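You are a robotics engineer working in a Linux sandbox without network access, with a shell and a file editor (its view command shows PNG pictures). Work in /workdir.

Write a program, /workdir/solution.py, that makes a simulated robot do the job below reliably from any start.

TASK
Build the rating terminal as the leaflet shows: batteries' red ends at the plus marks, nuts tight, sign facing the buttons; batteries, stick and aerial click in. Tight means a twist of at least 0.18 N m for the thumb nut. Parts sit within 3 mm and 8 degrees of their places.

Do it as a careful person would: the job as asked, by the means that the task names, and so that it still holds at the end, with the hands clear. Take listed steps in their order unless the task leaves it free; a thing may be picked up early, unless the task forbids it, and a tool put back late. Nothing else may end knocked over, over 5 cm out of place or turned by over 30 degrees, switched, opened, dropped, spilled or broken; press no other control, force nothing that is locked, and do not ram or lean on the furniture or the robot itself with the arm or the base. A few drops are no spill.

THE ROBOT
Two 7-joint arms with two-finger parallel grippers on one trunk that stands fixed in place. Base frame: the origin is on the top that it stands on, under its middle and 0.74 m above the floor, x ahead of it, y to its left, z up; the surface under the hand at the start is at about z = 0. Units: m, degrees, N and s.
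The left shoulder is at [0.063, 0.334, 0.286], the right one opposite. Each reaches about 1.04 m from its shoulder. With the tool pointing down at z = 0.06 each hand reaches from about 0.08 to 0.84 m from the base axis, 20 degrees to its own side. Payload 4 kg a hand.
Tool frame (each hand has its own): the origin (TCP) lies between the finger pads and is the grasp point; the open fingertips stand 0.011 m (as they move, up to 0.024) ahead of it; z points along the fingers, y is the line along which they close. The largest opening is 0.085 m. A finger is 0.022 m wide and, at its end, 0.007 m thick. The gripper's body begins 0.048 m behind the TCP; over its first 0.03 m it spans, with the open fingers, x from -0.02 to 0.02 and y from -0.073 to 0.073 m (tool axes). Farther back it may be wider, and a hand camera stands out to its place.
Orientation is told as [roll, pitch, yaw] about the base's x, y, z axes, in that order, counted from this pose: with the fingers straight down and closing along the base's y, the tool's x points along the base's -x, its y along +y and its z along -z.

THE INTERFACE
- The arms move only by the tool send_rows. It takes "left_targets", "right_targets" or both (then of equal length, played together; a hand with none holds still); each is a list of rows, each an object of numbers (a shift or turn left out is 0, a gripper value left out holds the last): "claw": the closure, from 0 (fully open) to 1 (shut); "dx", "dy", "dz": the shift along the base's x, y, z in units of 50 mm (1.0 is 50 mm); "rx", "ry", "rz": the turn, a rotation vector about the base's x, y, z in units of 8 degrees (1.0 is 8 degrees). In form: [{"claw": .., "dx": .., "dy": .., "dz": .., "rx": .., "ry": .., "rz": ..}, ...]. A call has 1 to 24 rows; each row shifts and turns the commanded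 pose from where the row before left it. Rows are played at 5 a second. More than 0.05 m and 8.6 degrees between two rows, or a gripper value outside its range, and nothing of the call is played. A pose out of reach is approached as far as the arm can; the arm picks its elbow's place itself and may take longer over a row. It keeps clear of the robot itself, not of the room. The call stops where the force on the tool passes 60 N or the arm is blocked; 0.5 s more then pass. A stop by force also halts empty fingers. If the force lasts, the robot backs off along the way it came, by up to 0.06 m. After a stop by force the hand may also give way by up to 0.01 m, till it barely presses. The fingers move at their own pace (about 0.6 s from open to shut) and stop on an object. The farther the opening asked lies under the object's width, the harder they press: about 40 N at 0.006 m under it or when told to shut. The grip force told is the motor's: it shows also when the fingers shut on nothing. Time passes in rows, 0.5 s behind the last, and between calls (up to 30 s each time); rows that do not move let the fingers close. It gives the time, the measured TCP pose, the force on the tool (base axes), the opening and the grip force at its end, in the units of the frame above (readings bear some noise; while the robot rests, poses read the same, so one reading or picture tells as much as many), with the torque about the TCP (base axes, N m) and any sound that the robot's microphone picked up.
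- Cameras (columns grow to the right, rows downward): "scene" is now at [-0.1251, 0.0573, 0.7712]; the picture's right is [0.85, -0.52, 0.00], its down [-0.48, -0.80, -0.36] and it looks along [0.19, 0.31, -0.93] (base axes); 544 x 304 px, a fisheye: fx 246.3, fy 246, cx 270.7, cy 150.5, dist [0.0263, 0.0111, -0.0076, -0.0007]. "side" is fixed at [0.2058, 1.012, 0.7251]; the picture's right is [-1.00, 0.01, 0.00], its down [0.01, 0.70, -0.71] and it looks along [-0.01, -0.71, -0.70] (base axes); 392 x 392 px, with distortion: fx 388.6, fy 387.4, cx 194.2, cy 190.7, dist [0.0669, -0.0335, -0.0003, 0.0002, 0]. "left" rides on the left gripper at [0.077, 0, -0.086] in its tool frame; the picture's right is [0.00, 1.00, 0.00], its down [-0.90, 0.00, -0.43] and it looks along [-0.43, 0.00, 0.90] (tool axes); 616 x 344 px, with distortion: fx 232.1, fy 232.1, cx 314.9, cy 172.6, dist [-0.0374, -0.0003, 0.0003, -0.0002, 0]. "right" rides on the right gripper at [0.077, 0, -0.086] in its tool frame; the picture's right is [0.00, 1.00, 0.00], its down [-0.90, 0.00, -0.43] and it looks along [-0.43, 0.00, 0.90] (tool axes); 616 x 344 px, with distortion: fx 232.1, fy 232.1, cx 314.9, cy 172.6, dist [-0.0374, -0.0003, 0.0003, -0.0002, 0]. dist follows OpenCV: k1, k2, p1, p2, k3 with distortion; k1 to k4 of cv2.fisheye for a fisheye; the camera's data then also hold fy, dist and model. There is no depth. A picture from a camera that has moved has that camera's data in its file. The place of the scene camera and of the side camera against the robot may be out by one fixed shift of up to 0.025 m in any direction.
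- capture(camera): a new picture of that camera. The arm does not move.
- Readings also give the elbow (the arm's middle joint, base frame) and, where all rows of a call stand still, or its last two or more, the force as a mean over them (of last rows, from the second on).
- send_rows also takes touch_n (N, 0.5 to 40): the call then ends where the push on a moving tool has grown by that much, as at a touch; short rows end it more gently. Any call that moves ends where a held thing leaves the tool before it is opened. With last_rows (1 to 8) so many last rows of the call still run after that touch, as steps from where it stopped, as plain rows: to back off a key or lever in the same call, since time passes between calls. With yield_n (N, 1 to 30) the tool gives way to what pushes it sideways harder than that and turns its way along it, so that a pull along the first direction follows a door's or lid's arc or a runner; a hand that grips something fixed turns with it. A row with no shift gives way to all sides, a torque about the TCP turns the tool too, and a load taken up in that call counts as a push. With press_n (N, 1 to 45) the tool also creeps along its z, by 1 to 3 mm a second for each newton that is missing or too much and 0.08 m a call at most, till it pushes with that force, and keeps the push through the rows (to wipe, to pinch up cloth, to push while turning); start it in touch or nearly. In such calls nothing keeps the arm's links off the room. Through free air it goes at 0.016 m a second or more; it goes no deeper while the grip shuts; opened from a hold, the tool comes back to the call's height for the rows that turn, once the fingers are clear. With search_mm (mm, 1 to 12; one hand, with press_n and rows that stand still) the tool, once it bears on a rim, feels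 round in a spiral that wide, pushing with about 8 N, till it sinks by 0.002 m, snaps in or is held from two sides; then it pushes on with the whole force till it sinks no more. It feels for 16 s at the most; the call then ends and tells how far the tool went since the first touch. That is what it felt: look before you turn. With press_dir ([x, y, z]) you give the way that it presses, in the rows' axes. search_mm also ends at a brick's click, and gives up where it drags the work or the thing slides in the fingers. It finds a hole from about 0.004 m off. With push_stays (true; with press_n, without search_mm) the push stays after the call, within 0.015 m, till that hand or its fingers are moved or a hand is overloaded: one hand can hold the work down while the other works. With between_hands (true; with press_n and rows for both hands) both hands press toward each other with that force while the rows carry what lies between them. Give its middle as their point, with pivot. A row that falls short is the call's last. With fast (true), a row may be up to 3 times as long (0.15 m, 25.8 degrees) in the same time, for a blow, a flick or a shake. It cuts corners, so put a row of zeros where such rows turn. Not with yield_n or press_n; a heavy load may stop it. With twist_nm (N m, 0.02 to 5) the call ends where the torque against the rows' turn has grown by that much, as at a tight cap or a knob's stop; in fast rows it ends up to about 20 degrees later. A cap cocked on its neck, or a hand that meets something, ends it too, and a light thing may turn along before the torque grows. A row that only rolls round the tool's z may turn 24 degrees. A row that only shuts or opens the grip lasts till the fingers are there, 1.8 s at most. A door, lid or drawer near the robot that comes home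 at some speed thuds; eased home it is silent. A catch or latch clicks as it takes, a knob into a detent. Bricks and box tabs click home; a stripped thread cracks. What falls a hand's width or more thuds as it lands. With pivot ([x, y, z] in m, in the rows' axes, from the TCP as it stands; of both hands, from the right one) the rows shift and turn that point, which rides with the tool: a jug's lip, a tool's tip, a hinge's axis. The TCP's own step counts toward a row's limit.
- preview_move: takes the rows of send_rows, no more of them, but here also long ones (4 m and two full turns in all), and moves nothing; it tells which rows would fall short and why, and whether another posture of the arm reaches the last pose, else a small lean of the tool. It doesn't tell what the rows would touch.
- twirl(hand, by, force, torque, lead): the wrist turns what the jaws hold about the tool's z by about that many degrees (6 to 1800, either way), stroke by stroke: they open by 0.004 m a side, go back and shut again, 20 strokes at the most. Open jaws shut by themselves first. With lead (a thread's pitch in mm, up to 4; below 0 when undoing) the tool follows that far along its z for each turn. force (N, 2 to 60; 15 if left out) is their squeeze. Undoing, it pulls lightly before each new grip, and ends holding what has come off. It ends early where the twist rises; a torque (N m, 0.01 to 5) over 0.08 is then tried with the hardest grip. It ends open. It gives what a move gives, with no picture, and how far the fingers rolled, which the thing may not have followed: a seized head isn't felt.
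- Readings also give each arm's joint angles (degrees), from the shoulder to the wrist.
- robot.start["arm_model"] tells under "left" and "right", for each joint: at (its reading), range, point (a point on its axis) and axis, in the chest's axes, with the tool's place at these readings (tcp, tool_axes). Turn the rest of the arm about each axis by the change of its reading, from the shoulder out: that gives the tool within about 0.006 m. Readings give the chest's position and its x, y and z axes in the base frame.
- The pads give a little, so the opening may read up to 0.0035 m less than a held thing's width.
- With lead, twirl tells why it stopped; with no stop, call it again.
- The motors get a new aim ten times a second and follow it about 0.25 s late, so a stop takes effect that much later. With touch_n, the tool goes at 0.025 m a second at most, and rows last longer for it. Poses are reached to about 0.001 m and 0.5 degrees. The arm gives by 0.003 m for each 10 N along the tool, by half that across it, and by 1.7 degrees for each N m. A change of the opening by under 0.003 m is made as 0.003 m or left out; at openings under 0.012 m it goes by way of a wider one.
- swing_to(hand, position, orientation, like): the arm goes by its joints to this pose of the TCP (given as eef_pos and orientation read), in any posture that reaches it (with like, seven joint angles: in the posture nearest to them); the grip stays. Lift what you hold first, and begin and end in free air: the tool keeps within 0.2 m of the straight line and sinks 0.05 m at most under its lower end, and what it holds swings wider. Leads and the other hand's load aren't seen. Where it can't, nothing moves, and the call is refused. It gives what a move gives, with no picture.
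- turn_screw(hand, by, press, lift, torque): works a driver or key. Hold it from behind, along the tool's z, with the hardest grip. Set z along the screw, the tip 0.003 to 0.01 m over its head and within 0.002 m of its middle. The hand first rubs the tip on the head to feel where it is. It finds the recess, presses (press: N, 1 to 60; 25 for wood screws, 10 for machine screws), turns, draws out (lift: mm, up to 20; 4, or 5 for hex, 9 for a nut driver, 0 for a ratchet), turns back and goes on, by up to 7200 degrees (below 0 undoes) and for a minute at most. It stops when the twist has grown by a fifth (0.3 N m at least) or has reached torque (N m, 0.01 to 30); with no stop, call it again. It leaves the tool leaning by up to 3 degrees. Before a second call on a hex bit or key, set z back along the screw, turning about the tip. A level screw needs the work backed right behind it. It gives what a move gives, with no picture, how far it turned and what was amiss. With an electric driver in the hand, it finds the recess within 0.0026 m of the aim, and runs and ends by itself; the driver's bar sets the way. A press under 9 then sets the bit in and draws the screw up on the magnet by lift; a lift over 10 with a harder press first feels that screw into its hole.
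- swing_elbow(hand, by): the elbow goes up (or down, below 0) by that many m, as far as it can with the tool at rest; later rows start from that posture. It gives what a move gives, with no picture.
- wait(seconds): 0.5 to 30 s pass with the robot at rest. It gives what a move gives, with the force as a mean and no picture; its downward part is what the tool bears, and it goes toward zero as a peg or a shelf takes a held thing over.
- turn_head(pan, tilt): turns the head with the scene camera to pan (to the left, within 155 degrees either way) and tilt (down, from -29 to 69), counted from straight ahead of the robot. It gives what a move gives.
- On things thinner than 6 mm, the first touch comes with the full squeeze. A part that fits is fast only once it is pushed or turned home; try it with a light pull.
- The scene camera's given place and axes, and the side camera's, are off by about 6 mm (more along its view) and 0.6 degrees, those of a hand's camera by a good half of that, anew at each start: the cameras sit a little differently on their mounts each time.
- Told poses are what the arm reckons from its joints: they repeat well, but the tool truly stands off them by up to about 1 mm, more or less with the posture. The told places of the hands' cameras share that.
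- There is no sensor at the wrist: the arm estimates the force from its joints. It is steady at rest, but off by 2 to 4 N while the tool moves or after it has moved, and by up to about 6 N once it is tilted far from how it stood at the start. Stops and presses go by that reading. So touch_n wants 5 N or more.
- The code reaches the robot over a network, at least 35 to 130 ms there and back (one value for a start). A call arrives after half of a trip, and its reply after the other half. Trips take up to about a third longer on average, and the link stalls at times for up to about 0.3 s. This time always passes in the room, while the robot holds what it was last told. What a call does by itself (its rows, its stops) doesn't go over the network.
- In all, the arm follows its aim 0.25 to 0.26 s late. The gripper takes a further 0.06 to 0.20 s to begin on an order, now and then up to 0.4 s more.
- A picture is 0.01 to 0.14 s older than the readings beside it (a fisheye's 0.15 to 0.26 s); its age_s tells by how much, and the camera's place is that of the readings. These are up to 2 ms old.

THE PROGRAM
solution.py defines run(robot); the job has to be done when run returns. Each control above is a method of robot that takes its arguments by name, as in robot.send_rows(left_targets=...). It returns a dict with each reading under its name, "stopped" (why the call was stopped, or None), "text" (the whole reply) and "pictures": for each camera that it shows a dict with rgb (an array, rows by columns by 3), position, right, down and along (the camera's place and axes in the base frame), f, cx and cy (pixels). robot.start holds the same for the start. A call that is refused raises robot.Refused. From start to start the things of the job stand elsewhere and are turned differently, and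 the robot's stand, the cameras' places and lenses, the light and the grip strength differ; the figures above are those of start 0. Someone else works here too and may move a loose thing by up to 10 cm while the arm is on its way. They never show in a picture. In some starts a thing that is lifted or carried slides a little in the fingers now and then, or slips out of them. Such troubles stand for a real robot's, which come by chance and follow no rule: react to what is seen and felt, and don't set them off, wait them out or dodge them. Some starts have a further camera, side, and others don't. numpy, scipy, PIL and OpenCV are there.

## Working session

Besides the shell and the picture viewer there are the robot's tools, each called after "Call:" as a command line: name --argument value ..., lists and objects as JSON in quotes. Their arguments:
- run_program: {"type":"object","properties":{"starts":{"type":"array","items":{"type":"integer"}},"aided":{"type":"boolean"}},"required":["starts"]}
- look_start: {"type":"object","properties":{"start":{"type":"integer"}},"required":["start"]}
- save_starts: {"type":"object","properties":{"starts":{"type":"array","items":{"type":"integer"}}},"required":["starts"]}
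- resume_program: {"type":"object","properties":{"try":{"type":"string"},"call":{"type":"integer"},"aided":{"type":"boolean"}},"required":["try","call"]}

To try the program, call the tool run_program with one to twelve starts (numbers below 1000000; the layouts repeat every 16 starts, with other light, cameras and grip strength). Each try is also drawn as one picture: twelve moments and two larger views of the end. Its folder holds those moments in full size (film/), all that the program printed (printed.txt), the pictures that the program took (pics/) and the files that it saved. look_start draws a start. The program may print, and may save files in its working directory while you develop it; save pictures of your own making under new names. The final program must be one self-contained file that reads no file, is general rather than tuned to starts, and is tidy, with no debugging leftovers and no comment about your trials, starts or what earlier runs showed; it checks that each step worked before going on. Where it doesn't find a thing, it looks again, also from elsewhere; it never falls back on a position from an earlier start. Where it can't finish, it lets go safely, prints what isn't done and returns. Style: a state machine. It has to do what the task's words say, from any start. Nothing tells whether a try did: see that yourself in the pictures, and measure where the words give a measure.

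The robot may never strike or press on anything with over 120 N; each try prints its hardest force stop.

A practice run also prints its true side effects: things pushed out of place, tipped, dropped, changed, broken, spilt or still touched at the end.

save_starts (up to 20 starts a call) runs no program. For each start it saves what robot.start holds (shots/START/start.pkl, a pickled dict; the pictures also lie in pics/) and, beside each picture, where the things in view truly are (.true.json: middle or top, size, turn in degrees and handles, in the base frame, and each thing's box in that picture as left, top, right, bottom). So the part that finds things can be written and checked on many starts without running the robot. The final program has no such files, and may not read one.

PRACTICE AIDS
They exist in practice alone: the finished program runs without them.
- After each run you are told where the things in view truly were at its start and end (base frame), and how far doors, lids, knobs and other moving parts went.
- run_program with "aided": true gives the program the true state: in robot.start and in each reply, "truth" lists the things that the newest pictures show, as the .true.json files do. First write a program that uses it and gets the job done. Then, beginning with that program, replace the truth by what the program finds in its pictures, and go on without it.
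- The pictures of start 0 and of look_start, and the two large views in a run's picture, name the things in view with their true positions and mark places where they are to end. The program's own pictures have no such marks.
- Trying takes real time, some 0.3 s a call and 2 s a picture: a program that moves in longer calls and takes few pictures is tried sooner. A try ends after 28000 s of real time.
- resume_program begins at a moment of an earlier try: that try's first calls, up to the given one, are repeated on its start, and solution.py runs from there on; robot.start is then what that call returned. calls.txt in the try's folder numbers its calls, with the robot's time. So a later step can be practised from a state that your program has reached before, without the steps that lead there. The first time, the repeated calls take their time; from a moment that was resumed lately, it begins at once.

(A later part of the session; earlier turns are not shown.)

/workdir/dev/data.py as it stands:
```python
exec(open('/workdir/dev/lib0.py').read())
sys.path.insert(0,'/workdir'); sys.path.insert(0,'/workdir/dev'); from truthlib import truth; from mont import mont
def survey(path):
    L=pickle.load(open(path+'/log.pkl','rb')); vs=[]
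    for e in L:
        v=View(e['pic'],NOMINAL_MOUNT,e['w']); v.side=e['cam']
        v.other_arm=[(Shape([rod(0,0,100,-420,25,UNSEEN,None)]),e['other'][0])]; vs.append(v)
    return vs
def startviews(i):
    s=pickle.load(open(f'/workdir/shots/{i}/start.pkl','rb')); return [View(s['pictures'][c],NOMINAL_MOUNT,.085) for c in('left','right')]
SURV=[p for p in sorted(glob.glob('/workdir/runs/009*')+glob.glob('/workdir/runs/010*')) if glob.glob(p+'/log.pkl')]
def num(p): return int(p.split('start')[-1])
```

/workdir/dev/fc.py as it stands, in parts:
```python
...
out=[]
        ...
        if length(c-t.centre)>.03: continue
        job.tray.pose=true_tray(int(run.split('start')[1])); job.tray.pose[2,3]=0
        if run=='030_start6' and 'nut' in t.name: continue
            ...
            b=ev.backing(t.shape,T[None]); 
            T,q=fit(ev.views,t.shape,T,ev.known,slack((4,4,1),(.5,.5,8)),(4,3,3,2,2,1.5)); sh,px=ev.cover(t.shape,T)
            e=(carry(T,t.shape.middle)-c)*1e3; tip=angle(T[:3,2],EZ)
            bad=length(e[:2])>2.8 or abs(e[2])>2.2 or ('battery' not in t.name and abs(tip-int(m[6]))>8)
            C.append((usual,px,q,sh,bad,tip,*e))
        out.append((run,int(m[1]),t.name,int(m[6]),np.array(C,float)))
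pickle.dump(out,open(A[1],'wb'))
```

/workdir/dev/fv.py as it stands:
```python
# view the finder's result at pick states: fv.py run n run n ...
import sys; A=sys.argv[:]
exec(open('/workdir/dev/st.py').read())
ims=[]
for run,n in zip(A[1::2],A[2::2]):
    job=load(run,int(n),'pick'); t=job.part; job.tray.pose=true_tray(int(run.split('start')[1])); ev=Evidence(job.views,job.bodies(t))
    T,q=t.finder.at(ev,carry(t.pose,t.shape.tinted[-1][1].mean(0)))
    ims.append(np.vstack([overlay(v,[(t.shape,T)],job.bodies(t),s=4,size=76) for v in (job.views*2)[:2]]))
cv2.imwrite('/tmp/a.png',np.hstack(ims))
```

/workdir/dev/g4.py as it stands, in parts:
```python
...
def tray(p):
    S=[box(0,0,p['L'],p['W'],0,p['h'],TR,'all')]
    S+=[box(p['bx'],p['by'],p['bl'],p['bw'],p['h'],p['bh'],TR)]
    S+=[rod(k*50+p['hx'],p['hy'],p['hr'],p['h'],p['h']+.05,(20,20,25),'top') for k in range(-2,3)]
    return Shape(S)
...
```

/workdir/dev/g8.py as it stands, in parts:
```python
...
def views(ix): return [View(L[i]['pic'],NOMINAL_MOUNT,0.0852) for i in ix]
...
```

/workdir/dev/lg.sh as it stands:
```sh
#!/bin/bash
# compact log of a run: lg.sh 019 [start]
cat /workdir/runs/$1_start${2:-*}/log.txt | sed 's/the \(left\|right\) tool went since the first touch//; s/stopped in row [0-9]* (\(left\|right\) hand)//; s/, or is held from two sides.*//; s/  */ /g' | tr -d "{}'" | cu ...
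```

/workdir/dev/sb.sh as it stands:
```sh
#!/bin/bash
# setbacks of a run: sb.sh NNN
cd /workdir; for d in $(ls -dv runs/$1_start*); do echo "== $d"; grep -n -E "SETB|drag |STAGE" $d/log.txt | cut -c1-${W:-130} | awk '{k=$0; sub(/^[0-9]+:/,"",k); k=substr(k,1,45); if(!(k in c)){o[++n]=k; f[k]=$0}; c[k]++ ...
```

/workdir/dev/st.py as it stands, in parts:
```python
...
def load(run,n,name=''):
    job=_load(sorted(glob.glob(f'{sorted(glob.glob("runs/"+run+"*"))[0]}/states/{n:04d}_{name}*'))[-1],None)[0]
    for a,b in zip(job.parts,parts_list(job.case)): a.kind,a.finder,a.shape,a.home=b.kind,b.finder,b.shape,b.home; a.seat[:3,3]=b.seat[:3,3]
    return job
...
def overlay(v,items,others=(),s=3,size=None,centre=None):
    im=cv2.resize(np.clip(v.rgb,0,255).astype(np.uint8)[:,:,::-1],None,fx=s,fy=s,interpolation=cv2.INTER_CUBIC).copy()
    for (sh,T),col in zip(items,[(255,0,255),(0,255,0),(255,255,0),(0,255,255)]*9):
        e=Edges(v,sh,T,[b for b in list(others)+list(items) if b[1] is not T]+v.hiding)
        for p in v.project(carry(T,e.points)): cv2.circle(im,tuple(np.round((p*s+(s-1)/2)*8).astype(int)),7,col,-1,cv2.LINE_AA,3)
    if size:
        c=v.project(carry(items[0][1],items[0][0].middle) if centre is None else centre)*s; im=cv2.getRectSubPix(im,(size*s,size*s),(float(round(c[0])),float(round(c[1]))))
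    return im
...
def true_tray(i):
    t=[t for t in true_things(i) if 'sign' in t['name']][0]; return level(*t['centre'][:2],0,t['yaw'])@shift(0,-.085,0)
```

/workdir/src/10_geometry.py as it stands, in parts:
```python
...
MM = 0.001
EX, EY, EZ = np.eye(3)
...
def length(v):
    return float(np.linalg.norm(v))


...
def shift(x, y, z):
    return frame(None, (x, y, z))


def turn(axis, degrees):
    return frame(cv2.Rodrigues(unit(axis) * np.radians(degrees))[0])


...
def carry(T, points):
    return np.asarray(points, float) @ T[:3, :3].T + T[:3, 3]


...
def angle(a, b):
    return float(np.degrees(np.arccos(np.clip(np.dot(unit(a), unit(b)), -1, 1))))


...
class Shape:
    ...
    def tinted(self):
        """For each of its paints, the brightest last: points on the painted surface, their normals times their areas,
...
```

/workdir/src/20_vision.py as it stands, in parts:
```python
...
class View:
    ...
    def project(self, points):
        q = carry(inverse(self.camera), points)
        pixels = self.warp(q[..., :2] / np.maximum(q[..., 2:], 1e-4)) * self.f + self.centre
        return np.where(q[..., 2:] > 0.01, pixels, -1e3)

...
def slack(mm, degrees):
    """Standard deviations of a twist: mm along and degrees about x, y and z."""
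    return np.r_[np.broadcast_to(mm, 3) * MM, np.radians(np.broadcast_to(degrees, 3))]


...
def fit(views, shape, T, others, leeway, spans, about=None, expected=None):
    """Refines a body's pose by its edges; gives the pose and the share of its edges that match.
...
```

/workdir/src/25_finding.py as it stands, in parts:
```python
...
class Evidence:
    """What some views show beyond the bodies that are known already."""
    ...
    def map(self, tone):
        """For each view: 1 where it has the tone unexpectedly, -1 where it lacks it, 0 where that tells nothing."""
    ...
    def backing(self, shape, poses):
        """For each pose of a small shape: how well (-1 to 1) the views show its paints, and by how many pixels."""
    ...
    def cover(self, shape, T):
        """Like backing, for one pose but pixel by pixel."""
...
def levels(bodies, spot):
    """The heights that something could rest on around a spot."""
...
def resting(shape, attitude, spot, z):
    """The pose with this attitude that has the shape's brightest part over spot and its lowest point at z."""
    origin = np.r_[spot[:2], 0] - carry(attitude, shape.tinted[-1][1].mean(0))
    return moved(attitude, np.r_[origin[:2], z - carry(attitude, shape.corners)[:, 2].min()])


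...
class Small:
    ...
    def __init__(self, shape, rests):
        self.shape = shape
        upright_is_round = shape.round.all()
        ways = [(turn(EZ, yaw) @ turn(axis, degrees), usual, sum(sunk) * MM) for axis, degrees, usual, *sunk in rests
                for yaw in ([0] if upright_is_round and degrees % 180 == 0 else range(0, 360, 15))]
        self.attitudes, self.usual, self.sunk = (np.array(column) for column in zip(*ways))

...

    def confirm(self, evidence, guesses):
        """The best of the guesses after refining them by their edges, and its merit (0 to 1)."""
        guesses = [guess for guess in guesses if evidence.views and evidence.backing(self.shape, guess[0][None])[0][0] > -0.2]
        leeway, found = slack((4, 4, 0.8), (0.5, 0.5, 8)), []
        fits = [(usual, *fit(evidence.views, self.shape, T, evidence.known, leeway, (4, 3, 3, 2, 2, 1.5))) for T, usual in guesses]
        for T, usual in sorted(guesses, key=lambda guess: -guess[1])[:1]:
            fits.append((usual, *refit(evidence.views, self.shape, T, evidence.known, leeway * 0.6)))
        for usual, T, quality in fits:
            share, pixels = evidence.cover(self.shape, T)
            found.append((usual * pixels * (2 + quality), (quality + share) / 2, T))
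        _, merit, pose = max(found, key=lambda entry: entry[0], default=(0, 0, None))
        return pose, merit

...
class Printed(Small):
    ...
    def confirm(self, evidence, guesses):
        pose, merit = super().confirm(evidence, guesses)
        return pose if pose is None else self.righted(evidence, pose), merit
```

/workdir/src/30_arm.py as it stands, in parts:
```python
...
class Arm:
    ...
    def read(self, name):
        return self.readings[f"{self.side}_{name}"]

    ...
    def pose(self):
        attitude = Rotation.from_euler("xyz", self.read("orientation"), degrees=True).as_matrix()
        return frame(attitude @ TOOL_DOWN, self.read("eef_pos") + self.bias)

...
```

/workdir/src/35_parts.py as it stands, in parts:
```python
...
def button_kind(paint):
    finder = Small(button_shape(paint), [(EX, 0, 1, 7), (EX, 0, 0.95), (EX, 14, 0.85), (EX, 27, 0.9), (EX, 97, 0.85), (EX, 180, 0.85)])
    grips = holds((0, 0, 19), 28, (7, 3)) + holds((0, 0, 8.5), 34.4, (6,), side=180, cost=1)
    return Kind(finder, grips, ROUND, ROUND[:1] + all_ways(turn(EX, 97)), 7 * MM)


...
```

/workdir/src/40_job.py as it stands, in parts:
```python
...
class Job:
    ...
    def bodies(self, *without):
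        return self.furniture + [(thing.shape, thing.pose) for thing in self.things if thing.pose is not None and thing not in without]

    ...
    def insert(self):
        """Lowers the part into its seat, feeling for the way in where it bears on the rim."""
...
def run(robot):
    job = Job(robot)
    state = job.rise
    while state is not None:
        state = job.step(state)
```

```bash
cd /workdir; cp -r src /tmp/src_bak4; dev/sb.sh 031
```

```text
== runs/031_start9
9x 173:  !! SETBACK the orange button did not go in
3x 217:  !! SETBACK the orange button is not in the hand
1x 233:     move right STAGE [158.89 208.    18.24] cost 8.6 tilt 38,38 open 46,46 [  0.61  73.74 -44.17]
== runs/031_start10
1x 19:  !! SETBACK the left camera's place was not found
1x 131:  !! SETBACK the left arm has no way there
14x 136:  !! SETBACK no grasp takes the battery further
== runs/031_start11
1x 306:  !! SETBACK stopped in row 4 (left hand): the held thing left the tool; the commanded pose is now the measured one
== runs/031_start14
2x 341:  !! SETBACK the left arm has no way there
1x 361:  !! SETBACK the aerial is not in the hand
12x 387:  !! SETBACK no grasp takes the aerial further
== runs/031_start17
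1x 264:     drag right [10.61 -2.53] -8.8 room -0.006 0.018
1x 361:  !! SETBACK the aerial does not click in
13x 369:  !! SETBACK no grasp takes the aerial further
1x 372:  !! SETBACK the aerial was not found
== runs/031_start18
1x 268:     drag right [ -1.19 -11.57] 9.7 room -0.008 0.019
== runs/031_start29
1x 312:  !! SETBACK the thumb nut did not get tight
1x 319:     move right STAGE [408.  352.   12.8] cost 11.5 tilt 45,45 open 38,38 [   0.69   65.49 -103.64]
1x 333:     move left STAGE [504.    4.   12.8] cost 3.0 tilt 0,0 open 26,26 [  0.55  46.79 -53.71]
1x 343:     move right STAGE [504.   4.   7.] cost 12.4 tilt 45,45 open 38,38 [  0.4   39.4  -18.35]
1x 352:  !! SETBACK stopped in row 6 (right hand): the arm was blocked (forearm on something outside); the commanded pose is now the 
== runs/031_start38
1x 119:  !! SETBACK the fingers met something on the way to the battery
1x 134:  !! SETBACK no grasp takes the battery further
2x 463:  !! SETBACK the sign did not go in
```

```bash
cd /workdir; W=140 dev/lg.sh 031 9 | sed -n '150,262p' | grep -v -E "recover|wait seconds|^ fit.*guide q=0.[89]"
```

```text
[248 t=337.2] release short -0.2
 fit#251 seat q=0.73 d [-0.1 0.1 0. ] [-0.1 -1.2 0. ]
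[251 t=339.3] approach orange button 
 #252 swing l [ 23. 22. -16. 126. 10. 34. -11.] [ 0. -0. 0. 0. -0. 0. 0.] [-0. 0.3 -0.6]
 #253 swing l [ 14. 23. -27. 125. 18. 35. -19.] [ 1. -1. 1. 0. -1. 0. 1.] [-0.1 0.1 -0.2]
 fit#262 guide q=0.58 d [ 1.4 -0.7 -0. ] [-0. -0. -0.]
 fit#262 guide q=0.58 d [ 0.1 0.1 -0. ] [-0. -0. -0.2]
[262 t=353.4] pick [137.62 34.42 19.99] tip0 | two-star button [-3.6 -1.4 -4. ] t29 
 move right seat cost 0.0 tilt 0,0 open 40,40 [ 0.59 53.81 -7.42]
 #268 362.4 r 1  z 43.7 F [-1.4, -0.1, 3.7] w 0.0303 37.4
 fit#269 held q=0.57 d [2.1 0.5 0.1] [ 0.1 -0.1 0.4]
 fit#269 held q=0.57 d [1.2 0.4 1.3] [-1.2 3.4 0.4]
 fit#272 held q=0.44 d [0.5 0.3 1.2] [0.2 2.3 0.3]
 fit#272 held q=0.78 d [-0. 1.2 0.4] [-10.1 -12.8 -0.1]
 fit#275 held q=0.68 d [0. 0.6 0. ] [-0. 0.2 0.5]
 fit#275 guide q=0.67 d [-0.2 0.6 -0.1] [-0. 0. 0.1]
 fit#277 held q=0.71 d [-0.1 -0.2 -0.1] [ 0.1 -1.2 0.2]
[278 t=374.2] insert short 11.6
 #279 375.6 r 10 touch_n: 6 z 65.7 F [-0.6, -1.3, 1.0] w 0.0296 37.2 : TOUCH
 #280 376.7 r 3 press_n: 7 z 65.6 F [-1.6, -3.5, 7.8] w 0.0296 36.8
 #281 393.5 r 3 press_n: 10, search_mm: 3.5 z 63.8 F [1.4, -1.1, 5.4] w 0.0279 36.5 : [-0.0064, -0.008, -0.0014]
 !! SETBACK the orange button did not go in
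 fit#284 held q=0.60 d [ 2.6 -0.7 4.2] [2.3 0.9 0.1]
 fit#284 held q=0.64 d [ 3.1 -0.4 2.1] [ 3.5 5.8 -1.6]
 fit#287 held q=0.67 d [-0.1 -0.1 -0.4] [1.1 0.4 0.8]
 fit#287 guide q=0.68 d [-0.5 0.7 -0. ] [-0. 0. 0.]
 fit#289 held q=0.71 d [-0.2 -0.1 -0.5] [ 0.8 -0.2 0.6]
 fit#289 guide q=0.70 d [-0.3 -0.1 -0.1] [-0.1 0.1 -0. ]
[290 t=403.0] insert short 11.4
 #291 404.3 r 10 touch_n: 6 z 67.8 F [0.8, -0.5, -0.2] w 0.0279 36.7 : TOUCH
 #292 405.4 r 3 press_n: 7 z 67.8 F [-0.9, -3.4, 8.2] w 0.0279 37.0
 #293 422.2 r 3 press_n: 10, search_mm: 3.5 z 66.7 F [1.4, 1.3, 5.5] w 0.0269 36.8 : [-0.004, -0.004, -0.001]
 !! SETBACK the orange button did not go in
 fit#296 held q=0.60 d [0.3 0.1 0.6] [0.3 2. 0.2]
 fit#296 held q=0.59 d [0.4 0.1 0.6] [-0. 4.8 0.3]
 #297 swing r [ 47. 41. -22. 93. 17. 35. -18.] [ 0. -0. 0. 0. -1. -0. 0.] [0.3 0.3 0.1]
 #298 swing r [ 41. 43. -32. 93. 28. 37. -27.] [ 1. -0. 1. 0. -1. -0. 1.] [ 0. 0.4 -0.3]
 fit#301 held q=0.76 d [0.4 0.6 0.8] [0.7 2.5 1.7]
 fit#301 guide q=0.62 d [-0.5 -0.1 -0. ] [-0. 0. 0.1]
 fit#303 held q=0.66 d [-0.1 0.1 -0.1] [-0.1 0.5 0.2]
 fit#303 guide q=0.55 d [0.2 0.1 0. ] [ 0. 0. -0.]
[304 t=439.2] insert short 11.7
 #305 440.6 r 10 touch_n: 6 z 70.1 F [-0.6, 1.9, 1.6] w 0.0269 37.1 : TOUCH
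 #306 441.7 r 3 press_n: 7 z 70.1 F [-1.9, 1.0, 7.1] w 0.0269 36.2
 #307 456.9 r 3 press_n: 10, search_mm: 3.5 z 77.2 F [-0.1, 0.2, 2.1] w 0.0 24.5 : [0.0057, -0.0007, 0.0072] : the held thing left the tool;
 !! SETBACK the orange button did not go in
[310 t=460.8] seek orange button 
 #314 swing r [ 61. 45. -3. 56. 2. 80. -51.] [-0. -0. -0. 0. 0. 0. -0.] [-0.1 0.3 0.5]
 #315 swing r [ 66. 44. 11. 56. -8. 80. -45.] [-0. -0. -1. -0. 1. 0. -1.] [-0. 0.3 0.2]
 fit#318 guide q=0.51 d [ 2.3 -0.3 0. ] [0. 0. 0.]
 fit#318 guide q=0.57 d [-0. 0.4 0. ] [ 0. 0. -0.2]
 cpu 4
[318 t=469.1] approach orange button 
 fit#327 guide q=0.38 d [ 1.2 -0.4 0. ] [ 0. 0. -0.]
 fit#327 guide q=0.45 d [ 0.8 -0.4 -0. ] [0. 0. 0.]
 cpu 6
[327 t=485.2] pick [337.93 208.08 23.08] tip0 | two-star button [-0.9 -0.1 6.9] t101 
 move left seat cost 1.6 tilt 0,0 open 40,40 [ 0.31 20.15 -66.41]
 #333 496.6 l 1  z 49.6 F [0.1, 1.2, 0.5] w 0.0357 36.6
 !! SETBACK the orange button is not in the hand
[337 t=500.6] seek orange button 
 fit#343 guide q=0.45 d [ 1.3 -0.8 -0.1] [-0. 0. -0.]
 fit#343 guide q=0.61 d [ 0. -0. 0.] [ 0. -0. -0.4]
[343 t=505.4] approach orange button 
 fit#352 guide q=0.55 d [-2.8 1. -0. ] [ 0. 0. -0.]
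 fit#361 guide q=0.39 d [ 0.5 -0.6 0. ] [-0. -0. -0.]
 fit#361 guide q=0.39 d [ 0.9 0.5 -0. ] [-0. 0. -0.3]
 #362 swing l [ 13. 29. -12. 115. 4. 52. -12.] [ 1. -0. 1. 0. -0. 0. 1.] [-0.4 -0.5 0.2]
 #363 swing l [ 4. 31. -24. 115. 11. 52. -20.] [ 1. -0. 1. 0. -1. -0. 1.] [-0.3 0.1 -0.2]
 fit#372 guide q=0.45 d [ 0.8 -0.9 0. ] [ 0. -0. 0.2]
 fit#372 guide q=0.59 d [0.1 0. 0. ] [-0. 0. 0.]
 cpu 15
[372 t=555.3] pick [339.75 204.43 31.28] tip97 | two-star button [-2.8 1.6 -1.3] t101 
 move right STAGE [158.89 208. 18.24] cost 8.6 tilt 38,38 open 46,46 [ 0.61 73.74 -44.17]
 #374 swing r [ 53. 57. -7. 54. -7. 77. -56.] [ 0. -0. 0. -0. -0. 1. -0.] [0.1 0.2 0.3]
 #375 swing r [ 48. 58. -20. 54. 4. 77. -61.] [ 1. -0. 1. -0. -1. 0. 0.] [ 0.1 0. -0.1]
 #376 swing r [ 43. 61. -36. 53. 18. 79. -69.] [ 1. -1. 4. -0. -3. -0. 1.] [-0.4 -0.3 -0.2]
 #382 578.6 r 1  z 49.0 F [-2.0, 2.0, 1.6] w 0.0343 37.7
 fit#383 held q=0.67 d [2.6 0.2 0.1] [-0.1 0. -0.4]
 fit#386 held q=0.82 d [ 0.2 -0. 0.6] [0. 0.1 0.1]
 noway right 12 ways [0.32 0.19 0.1 ] 44 -> [ 0.43 -0.07 0.07] 120 [ 0.41 17.68 45.92 0.48 56.15 -37.72] [ 44. 46. -42. 113. 106. 43. 64.]
 #388 swing r [ 0. 10. 0. 100. 0. 70. 0.] [ 2. 2. 3. -12. -1. 10. 11.] [-0.3 0.2 0.2]
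[390 t=593.5] set_down 
 fit#391 held q=0.88 d [ 0. -0.1 -0.1] [0.1 0.3 0.2]
 #393 597.4 r 13 touch_n: 6 z 34.6 F [-1.3, -0.4, 0.5] w 0.0343 36.6 : TOUCH
[395 t=599.5] approach orange button 
 #397 swing r [ 3. 45. -11. 100. -36. 54. -46.] [ 1. -0. 1. 0. -1. 0. 1.] [-0.3 -0.2 -0.5]
 #398 swing r [ -4. 47. -22. 100. -27. 51. -53.] [ 1. -0. 1. 0. -1. 0. 1.] [0.2 0.5 0. ]
 #399 swing r [-10. 50. -32. 100. -18. 48. -62.] [ 0. -0. 1. 0. -1. 0. 1.] [-0.1 0.1 -0.1]
 fit#405 guide q=0.55 d [-1.4 -0.5 -0. ] [-0. 0. -0.]
[405 t=608.6] pick [416.74 -52.01 15. ] tip0 | two-star button [ 1.3 -2. 1. ] t101 
 move right seat cost 0.6 tilt 0,0 open 40,40 [ 0.59 53.87 -7.38]
 #411 617.0 r 1  z 37.6 F [0.8, -1.7, 2.5] w 0.0371 36.8
 !! SETBACK the orange button is not in the hand
[415 t=621.0] seek orange button 
 #419 swing r [ 26. 27. -15. 89. 7. 65. -45.] [ 0. -0. 1. -0. -1. 0. 1.] [ 0.2 -0.3 0.1]
 #420 swing r [ 35. 26. -2. 90. 1. 65. -39.] [-0. -0. -0. -0. -0. 0. 0.] [0.3 0. 0.1]
 #421 swing r [ 44. 26. 12. 90. -6. 65. -33.] [-0. -0. -1. -0. 0. 0. -0.] [ 0.4 0.2 -0.1]
 fit#424 guide q=0.65 d [-0.4 0.6 -0. ] [-0. -0. 0.]
[424 t=629.8] approach orange button 
```

```bash
cd /workdir; sed -i 's/    if _SPY: log(f.     fit#/    if _SPY and not sys._getframe(1).f_code.co_name=="confirm": log(f'"'"'     fit#/' dev/harness.py; grep -n "fit#" dev/harness.py | cut -c1-100; grep -E "pick .*two-star" runs/031_start9/log.txt; python dev/fv.py 031_start9 262 031_start9 327 031_start9 405 031_start9 433 030_start5 441 030_start4 296
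```

```text
69:    if _SPY and not sys._getframe(1).f_code.co_name=="confirm": log(f'     fit#{_SPY.last} {"held
[262 t=353.4] pick  [137.62  34.42  19.99] tip0 | two-star button [-3.6 -1.4 -4. ] t29 
[327 t=485.2] pick  [337.93 208.08  23.08] tip0 | two-star button [-0.9 -0.1  6.9] t101 
[372 t=555.3] pick  [339.75 204.43  31.28] tip97 | two-star button [-2.8  1.6 -1.3] t101 
[405 t=608.6] pick  [416.74 -52.01  15.  ] tip0 | two-star button [ 1.3 -2.   1. ] t101 
[446 t=664.3] pick  [420.51 -54.39  14.99] tip0 | two-star button [-2.5  0.4  1. ] t101 
[469 t=692.7] pick  [419.98 -55.67  15.14] tip0 | two-star button [-2.   0.7  0.9] t101 
[533 t=838.8] pick  [147.94 197.28  14.89] tip0 | two-star button [-4.9 -1.3  1.1] t101 Traceback (most recent call last):
  File "/workdir/dev/fv.py", line 6, in <module>
    job=load(run,int(n),'pick'); t=job.part; job.tray.pose=true_tray(int(run.split('start')[1])); ev=Evidence(job.views,job.bodies(t))
  File "<string>", line 9, in load
IndexError: list index out of range
```

```bash
cd /workdir; python dev/fv.py 031_start9 262 031_start9 327 031_start9 405 031_start9 446 031_start9 533 030_start4 296
```

```text
(no output)
```

View /tmp/a.png

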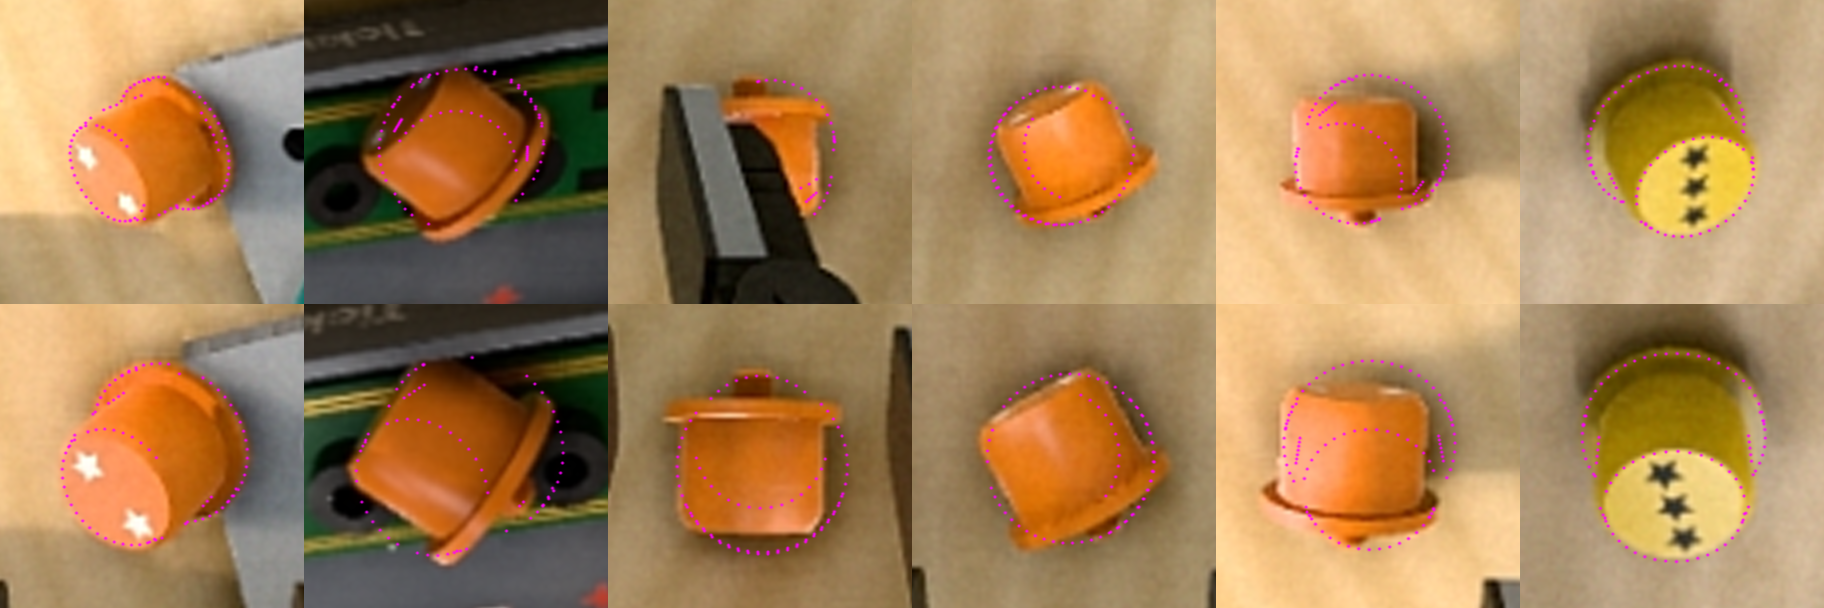

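```bash
cd /workdir; cat > /tmp/e.py <<'EOF'
import sys; sys.path.insert(0,'dev'); from ed import *
cut('25','        upright_is_round = shape.round.all()','    def confirm(self','''        self.rests = [([turn(EZ, yaw) @ turn(axis, degrees) for yaw in range(0, 1 if shape.round.all() and degrees % 180 == 0 else 360, 15)],
                       usual, sum(sunk) * MM) for axis, degrees, usual, *sunk in rests]

    def guesses(self, evidence, spot):
        """For each way of lying near a spot: the pose that the views back best, and how usual it is."""
        found = []
        for z, (attitudes, usual, sunk) in itertools.product(levels(evidence.known, spot), self.rests):
            poses = np.array([resting(self.shape, attitude, spot, z - sunk) for attitude in attitudes if z >= sunk]).reshape(-1, 4, 4)
            for step, keep in ((6 * MM, 10), (3 * MM, 6), (1.5 * MM, 3), (0.8 * MM, 1)) if len(poses) else ():
                tried = np.array([shift(x * step, y * step, 0) for x in (-1, 0, 1) for y in (-1, 0, 1)])[None] @ poses[:, None]
                scores = evidence.backing(self.shape, tried.reshape(-1, 4, 4))[1].reshape(len(poses), -1)
                order = np.argsort(-scores.max(1))[:keep]
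                poses = tried[order, scores.argmax(1)[order]]
            found += [(pose, usual) for pose in poses]
        return found

''')
sub('35','(EX, 97, 0.85)','(EX, 101, 0.85)'); sub('35','turn(EX, 97)','turn(EX, 101)')
sub('dev/fc.py','''            T,q=fit(ev.views,t.shape,T,ev.known,slack((4,4,1),(.5,.5,8)),(4,3,3,2,2,1.5)); sh,px=ev.cover(t.shape,T)
''','''            if b[0][0]<-.2: continue
            T,q=fit(ev.views,t.shape,T,ev.known,slack((4,4,.8),(1.5,1.5,8)),(5,4,3,3,2,2,1.5)); sh,px=ev.cover(t.shape,T)
''')
sub('dev/fc.py','''            bad=length(e[:2])>2.8 or abs(e[2])>2.2 or ('battery' not in t.name and abs(tip-int(m[6]))>8)''','''            bad=length(e[:2])>3.3 or abs(e[2])>2.6 or ('battery' not in t.name and abs(tip-int(m[6]))>9)''')
sub('dev/fc.py','''        job.tray.pose=true_tray(int(run.split('start')[1])); job.tray.pose[2,3]=0''','''        if run<'031': job.tray.pose=true_tray(int(run.split('start')[1])); job.tray.pose[2,3]=0''')
sub('dev/fc.py','        out.append((run','        if C: out.append((run')
EOF
python /tmp/e.py; ls -d runs/02[4-9]*; export OMP_NUM_THREADS=1 OPENBLAS_NUM_THREADS=1; set -f
time (python dev/fc.py /tmp/c1.pk button 029_start* 03[01]_start* & python dev/fc.py /tmp/c2.pk "nut|batt|stick|aerial|sign" 029_start* 03[01]_start*; wait); set +f
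cat > dev/fd.py <<'EOF'
import pickle,numpy as np,sys
np.set_printoptions(precision=2,suppress=True,linewidth=200)
for f in ('/tmp/c1.pk','/tmp/c2.pk'):
  D=pickle.load(open(f,'rb'))
  print(len(D),'none good',[(r[1:3]+r[9:],n,t[:5]) for r,n,t,_,C in D if C[:,4].all()])
  for a in (0,.5,1,2,5):
    print(a,[sum(not C[:,4].all() and C[np.argmax(C[:,0]**p*C[:,1]*(a+C[:,2])),4] for r,n,t,_,C in D) for p in (0,.15,.3,.5,.75,1,1.5)])
EOF
python dev/fd.py
```

```text
runs/024_start0
runs/025_start0
runs/026_start0
runs/027_start0
runs/028_start1
runs/028_start12
runs/028_start15
runs/028_start3
runs/029_start1
runs/029_start12
runs/029_start15
runs/029_start3
94 none good [('2915', 493, 'yello'), ('3111', 336, 'teal '), ('3114', 223, 'red b'), ('319', 262, 'orang'), ('319', 327, 'orang'), ('319', 405, 'orang'), ('319', 533, 'orang')]
0 [np.float64(3.0), np.float64(3.0), np.float64(3.0), np.float64(3.0), np.float64(3.0), np.float64(2.0), np.float64(2.0)]
0.5 [np.float64(3.0), np.float64(3.0), np.float64(3.0), np.float64(3.0), np.float64(2.0), np.float64(2.0), np.float64(4.0)]
1 [np.float64(3.0), np.float64(3.0), np.float64(3.0), np.float64(2.0), np.float64(2.0), np.float64(4.0), np.float64(5.0)]
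2 [np.float64(3.0), np.float64(3.0), np.float64(3.0), np.float64(3.0), np.float64(4.0), np.float64(5.0), np.float64(5.0)]
5 [np.float64(4.0), np.float64(4.0), np.float64(4.0), np.float64(5.0), np.float64(6.0), np.float64(5.0), np.float64(7.0)]
131 none good [('2915', 902, 'sign'), ('293', 129, 'batte'), ('293', 205, 'batte'), ('293', 229, 'batte'), ('293', 240, 'batte'), ('293', 253, 'batte'), ('293', 266, 'batte'), ('293', 296, 'batte'), ('303', 423, 'thumb'), ('308', 98, 'batte'), ('3111', 478, 'thumb'), ('3117', 425, 'thumb'), ('3118', 429, 'thumb'), ('3138', 220, 'batte')]
0 [np.float64(4.0), np.float64(5.0), np.float64(5.0), np.float64(5.0), np.float64(5.0), np.float64(5.0), np.float64(5.0)]
0.5 [np.float64(4.0), np.float64(5.0), np.float64(5.0), np.float64(5.0), np.float64(5.0), np.float64(5.0), np.float64(5.0)]
1 [np.float64(4.0), np.float64(4.0), np.float64(5.0), np.float64(5.0), np.float64(5.0), np.float64(5.0), np.float64(5.0)]
2 [np.float64(3.0), np.float64(3.0), np.float64(4.0), np.float64(4.0), np.float64(4.0), np.float64(4.0), np.float64(4.0)]
5 [np.float64(4.0), np.float64(2.0), np.float64(3.0), np.float64(3.0), np.float64(3.0), np.float64(3.0), np.float64(3.0)]
real	1m10.696s
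user	2m12.688s
sys	0m2.314s
```

```bash
cd /workdir; cat > /tmp/q.py <<'EOF'
import pickle,numpy as np,sys
np.set_printoptions(precision=2,suppress=True,linewidth=200)
D=pickle.load(open('/tmp/c1.pk','rb'))
for r,n,t,tip,C in D:
    s=C[:,0]**.3*C[:,1]*(1+C[:,2])
    if C[np.argmax(s),4]:
        print(r,n,t,tip); o=np.argsort(-s); k=[i for i in o if abs(C[i,5]-tip)<9][:1]
        for i in list(o[:2])+k: print('    px %4.0f q %.2f sh %.2f bad %d tip %3.0f e %.1f %.1f %.1f'%tuple(C[i,1:]))
EOF
python /tmp/q.py
```

```text
029_start12 494 green button 0
    px   63 q 0.79 sh 0.03 bad 1 tip 180 e -0.6 -0.2 -10.1
    px   63 q 0.71 sh 0.03 bad 0 tip   0 e -0.7 -1.0 -1.9
    px   63 q 0.71 sh 0.03 bad 0 tip   0 e -0.7 -1.0 -1.9
029_start15 493 yellow button 0
    px 2639 q 0.54 sh 0.75 bad 1 tip   5 e 0.5 -3.5 -0.2
    px 2534 q 0.42 sh 0.76 bad 1 tip  13 e 1.2 -4.3 0.2
    px 2639 q 0.54 sh 0.75 bad 1 tip   5 e 0.5 -3.5 -0.2
030_start5 441 teal button 26
    px 1686 q 0.61 sh 0.66 bad 1 tip  13 e 0.4 0.8 0.4
    px 1650 q 0.55 sh 0.66 bad 1 tip   1 e 1.5 0.9 4.7
    px 1622 q 0.49 sh 0.70 bad 0 tip  25 e 2.7 -0.1 0.1
031_start11 336 teal button 0
    px 2005 q 0.63 sh 0.72 bad 1 tip  13 e 0.7 3.4 6.9
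    px 1971 q 0.59 sh 0.71 bad 1 tip  27 e 0.8 5.1 6.6
    px 1830 q 0.52 sh 0.61 bad 1 tip   1 e -1.2 3.0 6.9
031_start14 223 red button 29
    px 1164 q 0.68 sh 0.76 bad 1 tip  13 e 1.1 0.2 -0.5
    px 1125 q 0.68 sh 0.69 bad 1 tip   2 e 2.0 3.2 11.0
    px 1069 q 0.45 sh 0.77 bad 1 tip  27 e 2.3 3.8 -1.0
031_start9 262 orange button 29
    px 2001 q 0.60 sh 0.76 bad 1 tip   1 e 3.9 1.1 3.9
    px 1969 q 0.62 sh 0.87 bad 1 tip  26 e 6.0 2.2 -1.2
    px 1969 q 0.62 sh 0.87 bad 1 tip  26 e 6.0 2.2 -1.2
031_start9 327 orange button 101
    px 2394 q 0.60 sh 0.83 bad 1 tip 101 e 3.3 -0.6 0.5
    px 2191 q 0.54 sh 0.81 bad 1 tip  27 e -1.5 1.6 -8.1
    px 2394 q 0.60 sh 0.83 bad 1 tip 101 e 3.3 -0.6 0.5
031_start9 405 orange button 101
    px 1422 q 0.65 sh 0.85 bad 1 tip 180 e -2.0 5.2 -1.0
    px 1302 q 0.66 sh 0.86 bad 1 tip 100 e -2.4 5.8 -0.1
    px 1302 q 0.66 sh 0.86 bad 1 tip 100 e -2.4 5.8 -0.1
031_start9 446 orange button 101
    px 2044 q 0.59 sh 0.77 bad 1 tip  28 e 1.0 1.5 -0.9
    px 2062 q 0.57 sh 0.77 bad 1 tip 180 e -0.0 3.5 -0.8
    px 1978 q 0.49 sh 0.84 bad 0 tip 102 e -0.3 2.0 0.0
031_start9 533 orange button 101
    px 1762 q 0.51 sh 0.72 bad 1 tip  27 e 3.8 2.8 -1.2
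    px 1798 q 0.49 sh 0.72 bad 1 tip  15 e 4.4 0.3 -0.6
    px 1664 q 0.50 sh 0.69 bad 1 tip 101 e 3.1 3.0 -0.3
```

```bash
cd /workdir; cat > dev/fw.py <<'EOF'
# overlay the best hypothesis with a given tip: fw.py run n tip ...
import sys; A=sys.argv[:]
exec(open('/workdir/dev/st.py').read())
ims=[]
for run,n,tip in zip(A[1::3],A[2::3],A[3::3]):
    job=load(run,int(n),'pick'); t=job.part; ev=Evidence(job.views,job.bodies(t)); spot=carry(t.pose,t.shape.tinted[-1][1].mean(0))
    G=[T for T,u in t.finder.guesses(ev,spot) if abs(angle(T[:3,2],EZ)-int(tip))<6]; T=max(G,key=lambda T:ev.cover(t.shape,T)[1])
    T,q=fit(ev.views,t.shape,T,ev.known,slack((4,4,.8),(1.5,1.5,8)),(5,4,3,3,2,2,1.5)); print(round(q,2),[round(fit([v],t.shape,T,ev.known,slack(3,3),(3,3,2,2,1.5))[1],2) for v in ev.views])
    ims.append(np.vstack([overlay(v,[(t.shape,T)],job.bodies(t),s=5,size=64) for v in (job.views*2)[:2]]))
cv2.imwrite('/tmp/a.png',np.hstack(ims))
EOF
python dev/fw.py 031_start9 262 27 031_start9 327 101 031_start9 405 101 031_start9 446 101 031_start9 533 101 031_start11 336 0
```

```text
0.74 [np.float64(0.74), np.float64(0.74)]
0.58 [np.float64(0.59), np.float64(0.62)]
0.37 [np.float64(0.34), np.float64(0.47)]
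0.72 [np.float64(0.72), np.float64(0.73)]
0.68 [np.float64(0.74), np.float64(0.67)]
0.89 [np.float64(0.88), np.float64(0.87)]
```

View /tmp/a.png

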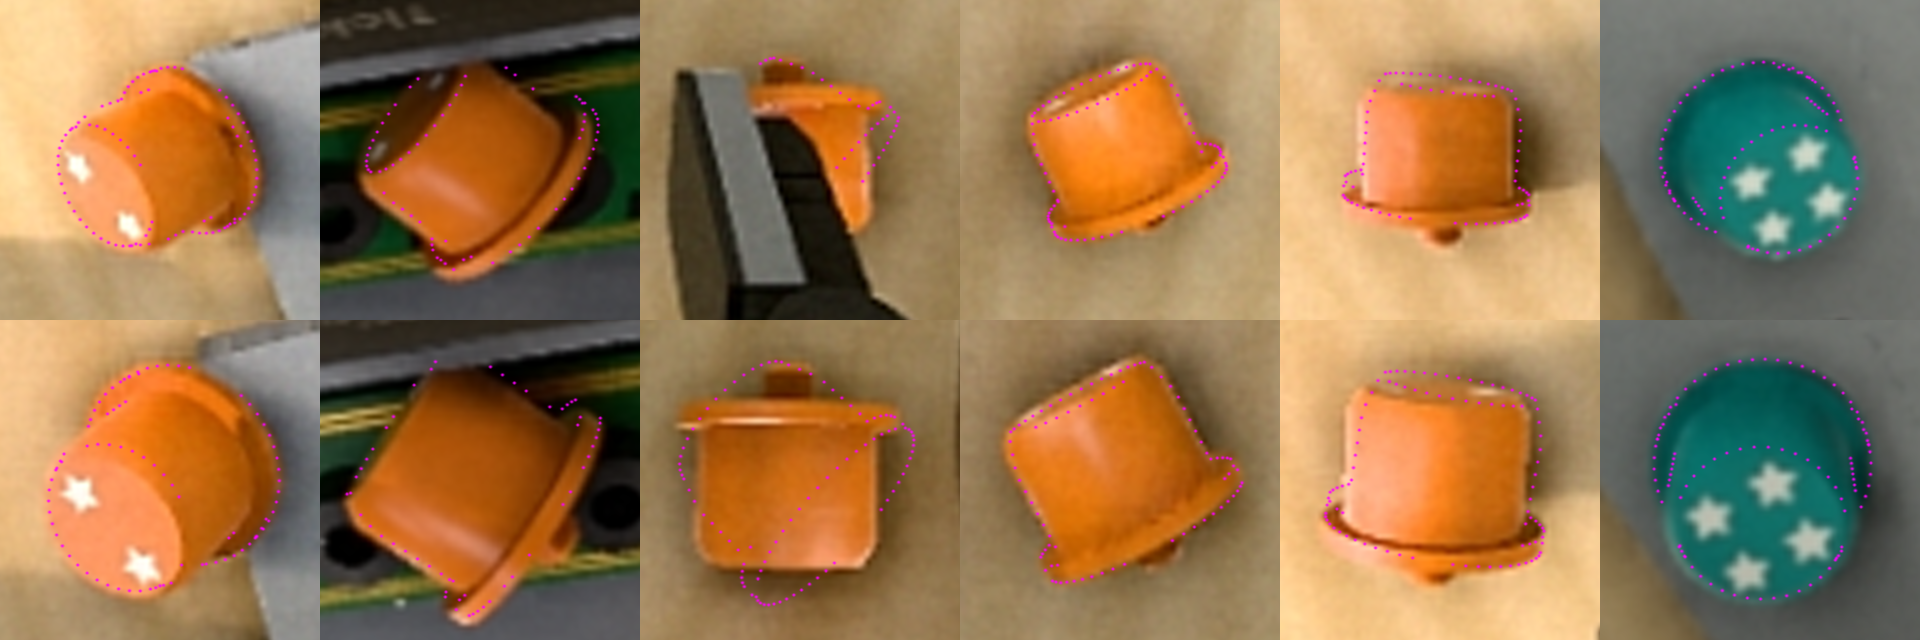

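```bash
cd /workdir; sed -n '/def tinted/,/^    def [a-z]/p' src/10_geometry.py; grep -n "BEARINGS" src/10_geometry.py; cat > /tmp/q.py <<'EOF'
exec(open('/workdir/dev/st.py').read())
ims=[]
for run,n in [('031_start9',262),('031_start9',327),('031_start9',405),('031_start9',533),('029_start15',493),('031_start14',223),('031_start11',336),('030_start5',441)]:
    job=load(run,n,'pick'); t=job.part; ev=Evidence(job.views,job.bodies(t)); tone=t.shape.tinted[-1][0]; v=ev.views[-1]; m=ev.map(tone)[-1]
    c=tuple(map(float,v.project(t.centre).round())); a=cv2.getRectSubPix(v.rgb[:,:,::-1].astype(np.uint8),(76,76),c); b=cv2.getRectSubPix(((m+1)*127).clip(0,255).astype(np.uint8),(76,76),c)
    ims.append(cv2.resize(np.vstack([a,np.dstack([b]*3)]),None,fx=3,fy=3,interpolation=cv2.INTER_NEAREST))
print([len(x[1]) for x in t.shape.tinted])
cv2.imwrite('/tmp/a.png',np.hstack(ims))
EOF
python /tmp/q.py
```

```text
    def tinted(self):
        """For each of its paints, the brightest last: points on the painted surface, their normals times their areas,
        and which of them show from each of the BEARINGS."""
        area, found = (length(self.hi - self.lo) / 9) ** 2, []
        for name, paint in reversed(PAINTS.items()):
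            facets = [facet for s in self.solids if s.colour == paint for facet in s.facets(area)]
            if facets:
                points, areas = (np.concatenate(column) for column in zip(*facets))
                shows = np.array([self.shows(points + 0.3 * MM * unit(areas), 0.2 * bearing) for bearing in BEARINGS])
                bare = shows.any(0)
                found.append((name, points[bare], areas[bare], shows[:, bare]))
        return found

    def shows(self, points, eye):
194:BEARINGS = np.array([np.sqrt(1 - z * z) * compass(137.5 * k) + z * EZ for k, z in enumerate(np.linspace(-1, 1, 150))])
259:        and which of them show from each of the BEARINGS."""
265:                shows = np.array([self.shows(points + 0.3 * MM * unit(areas), 0.2 * bearing) for bearing in BEARINGS])
[108]
```

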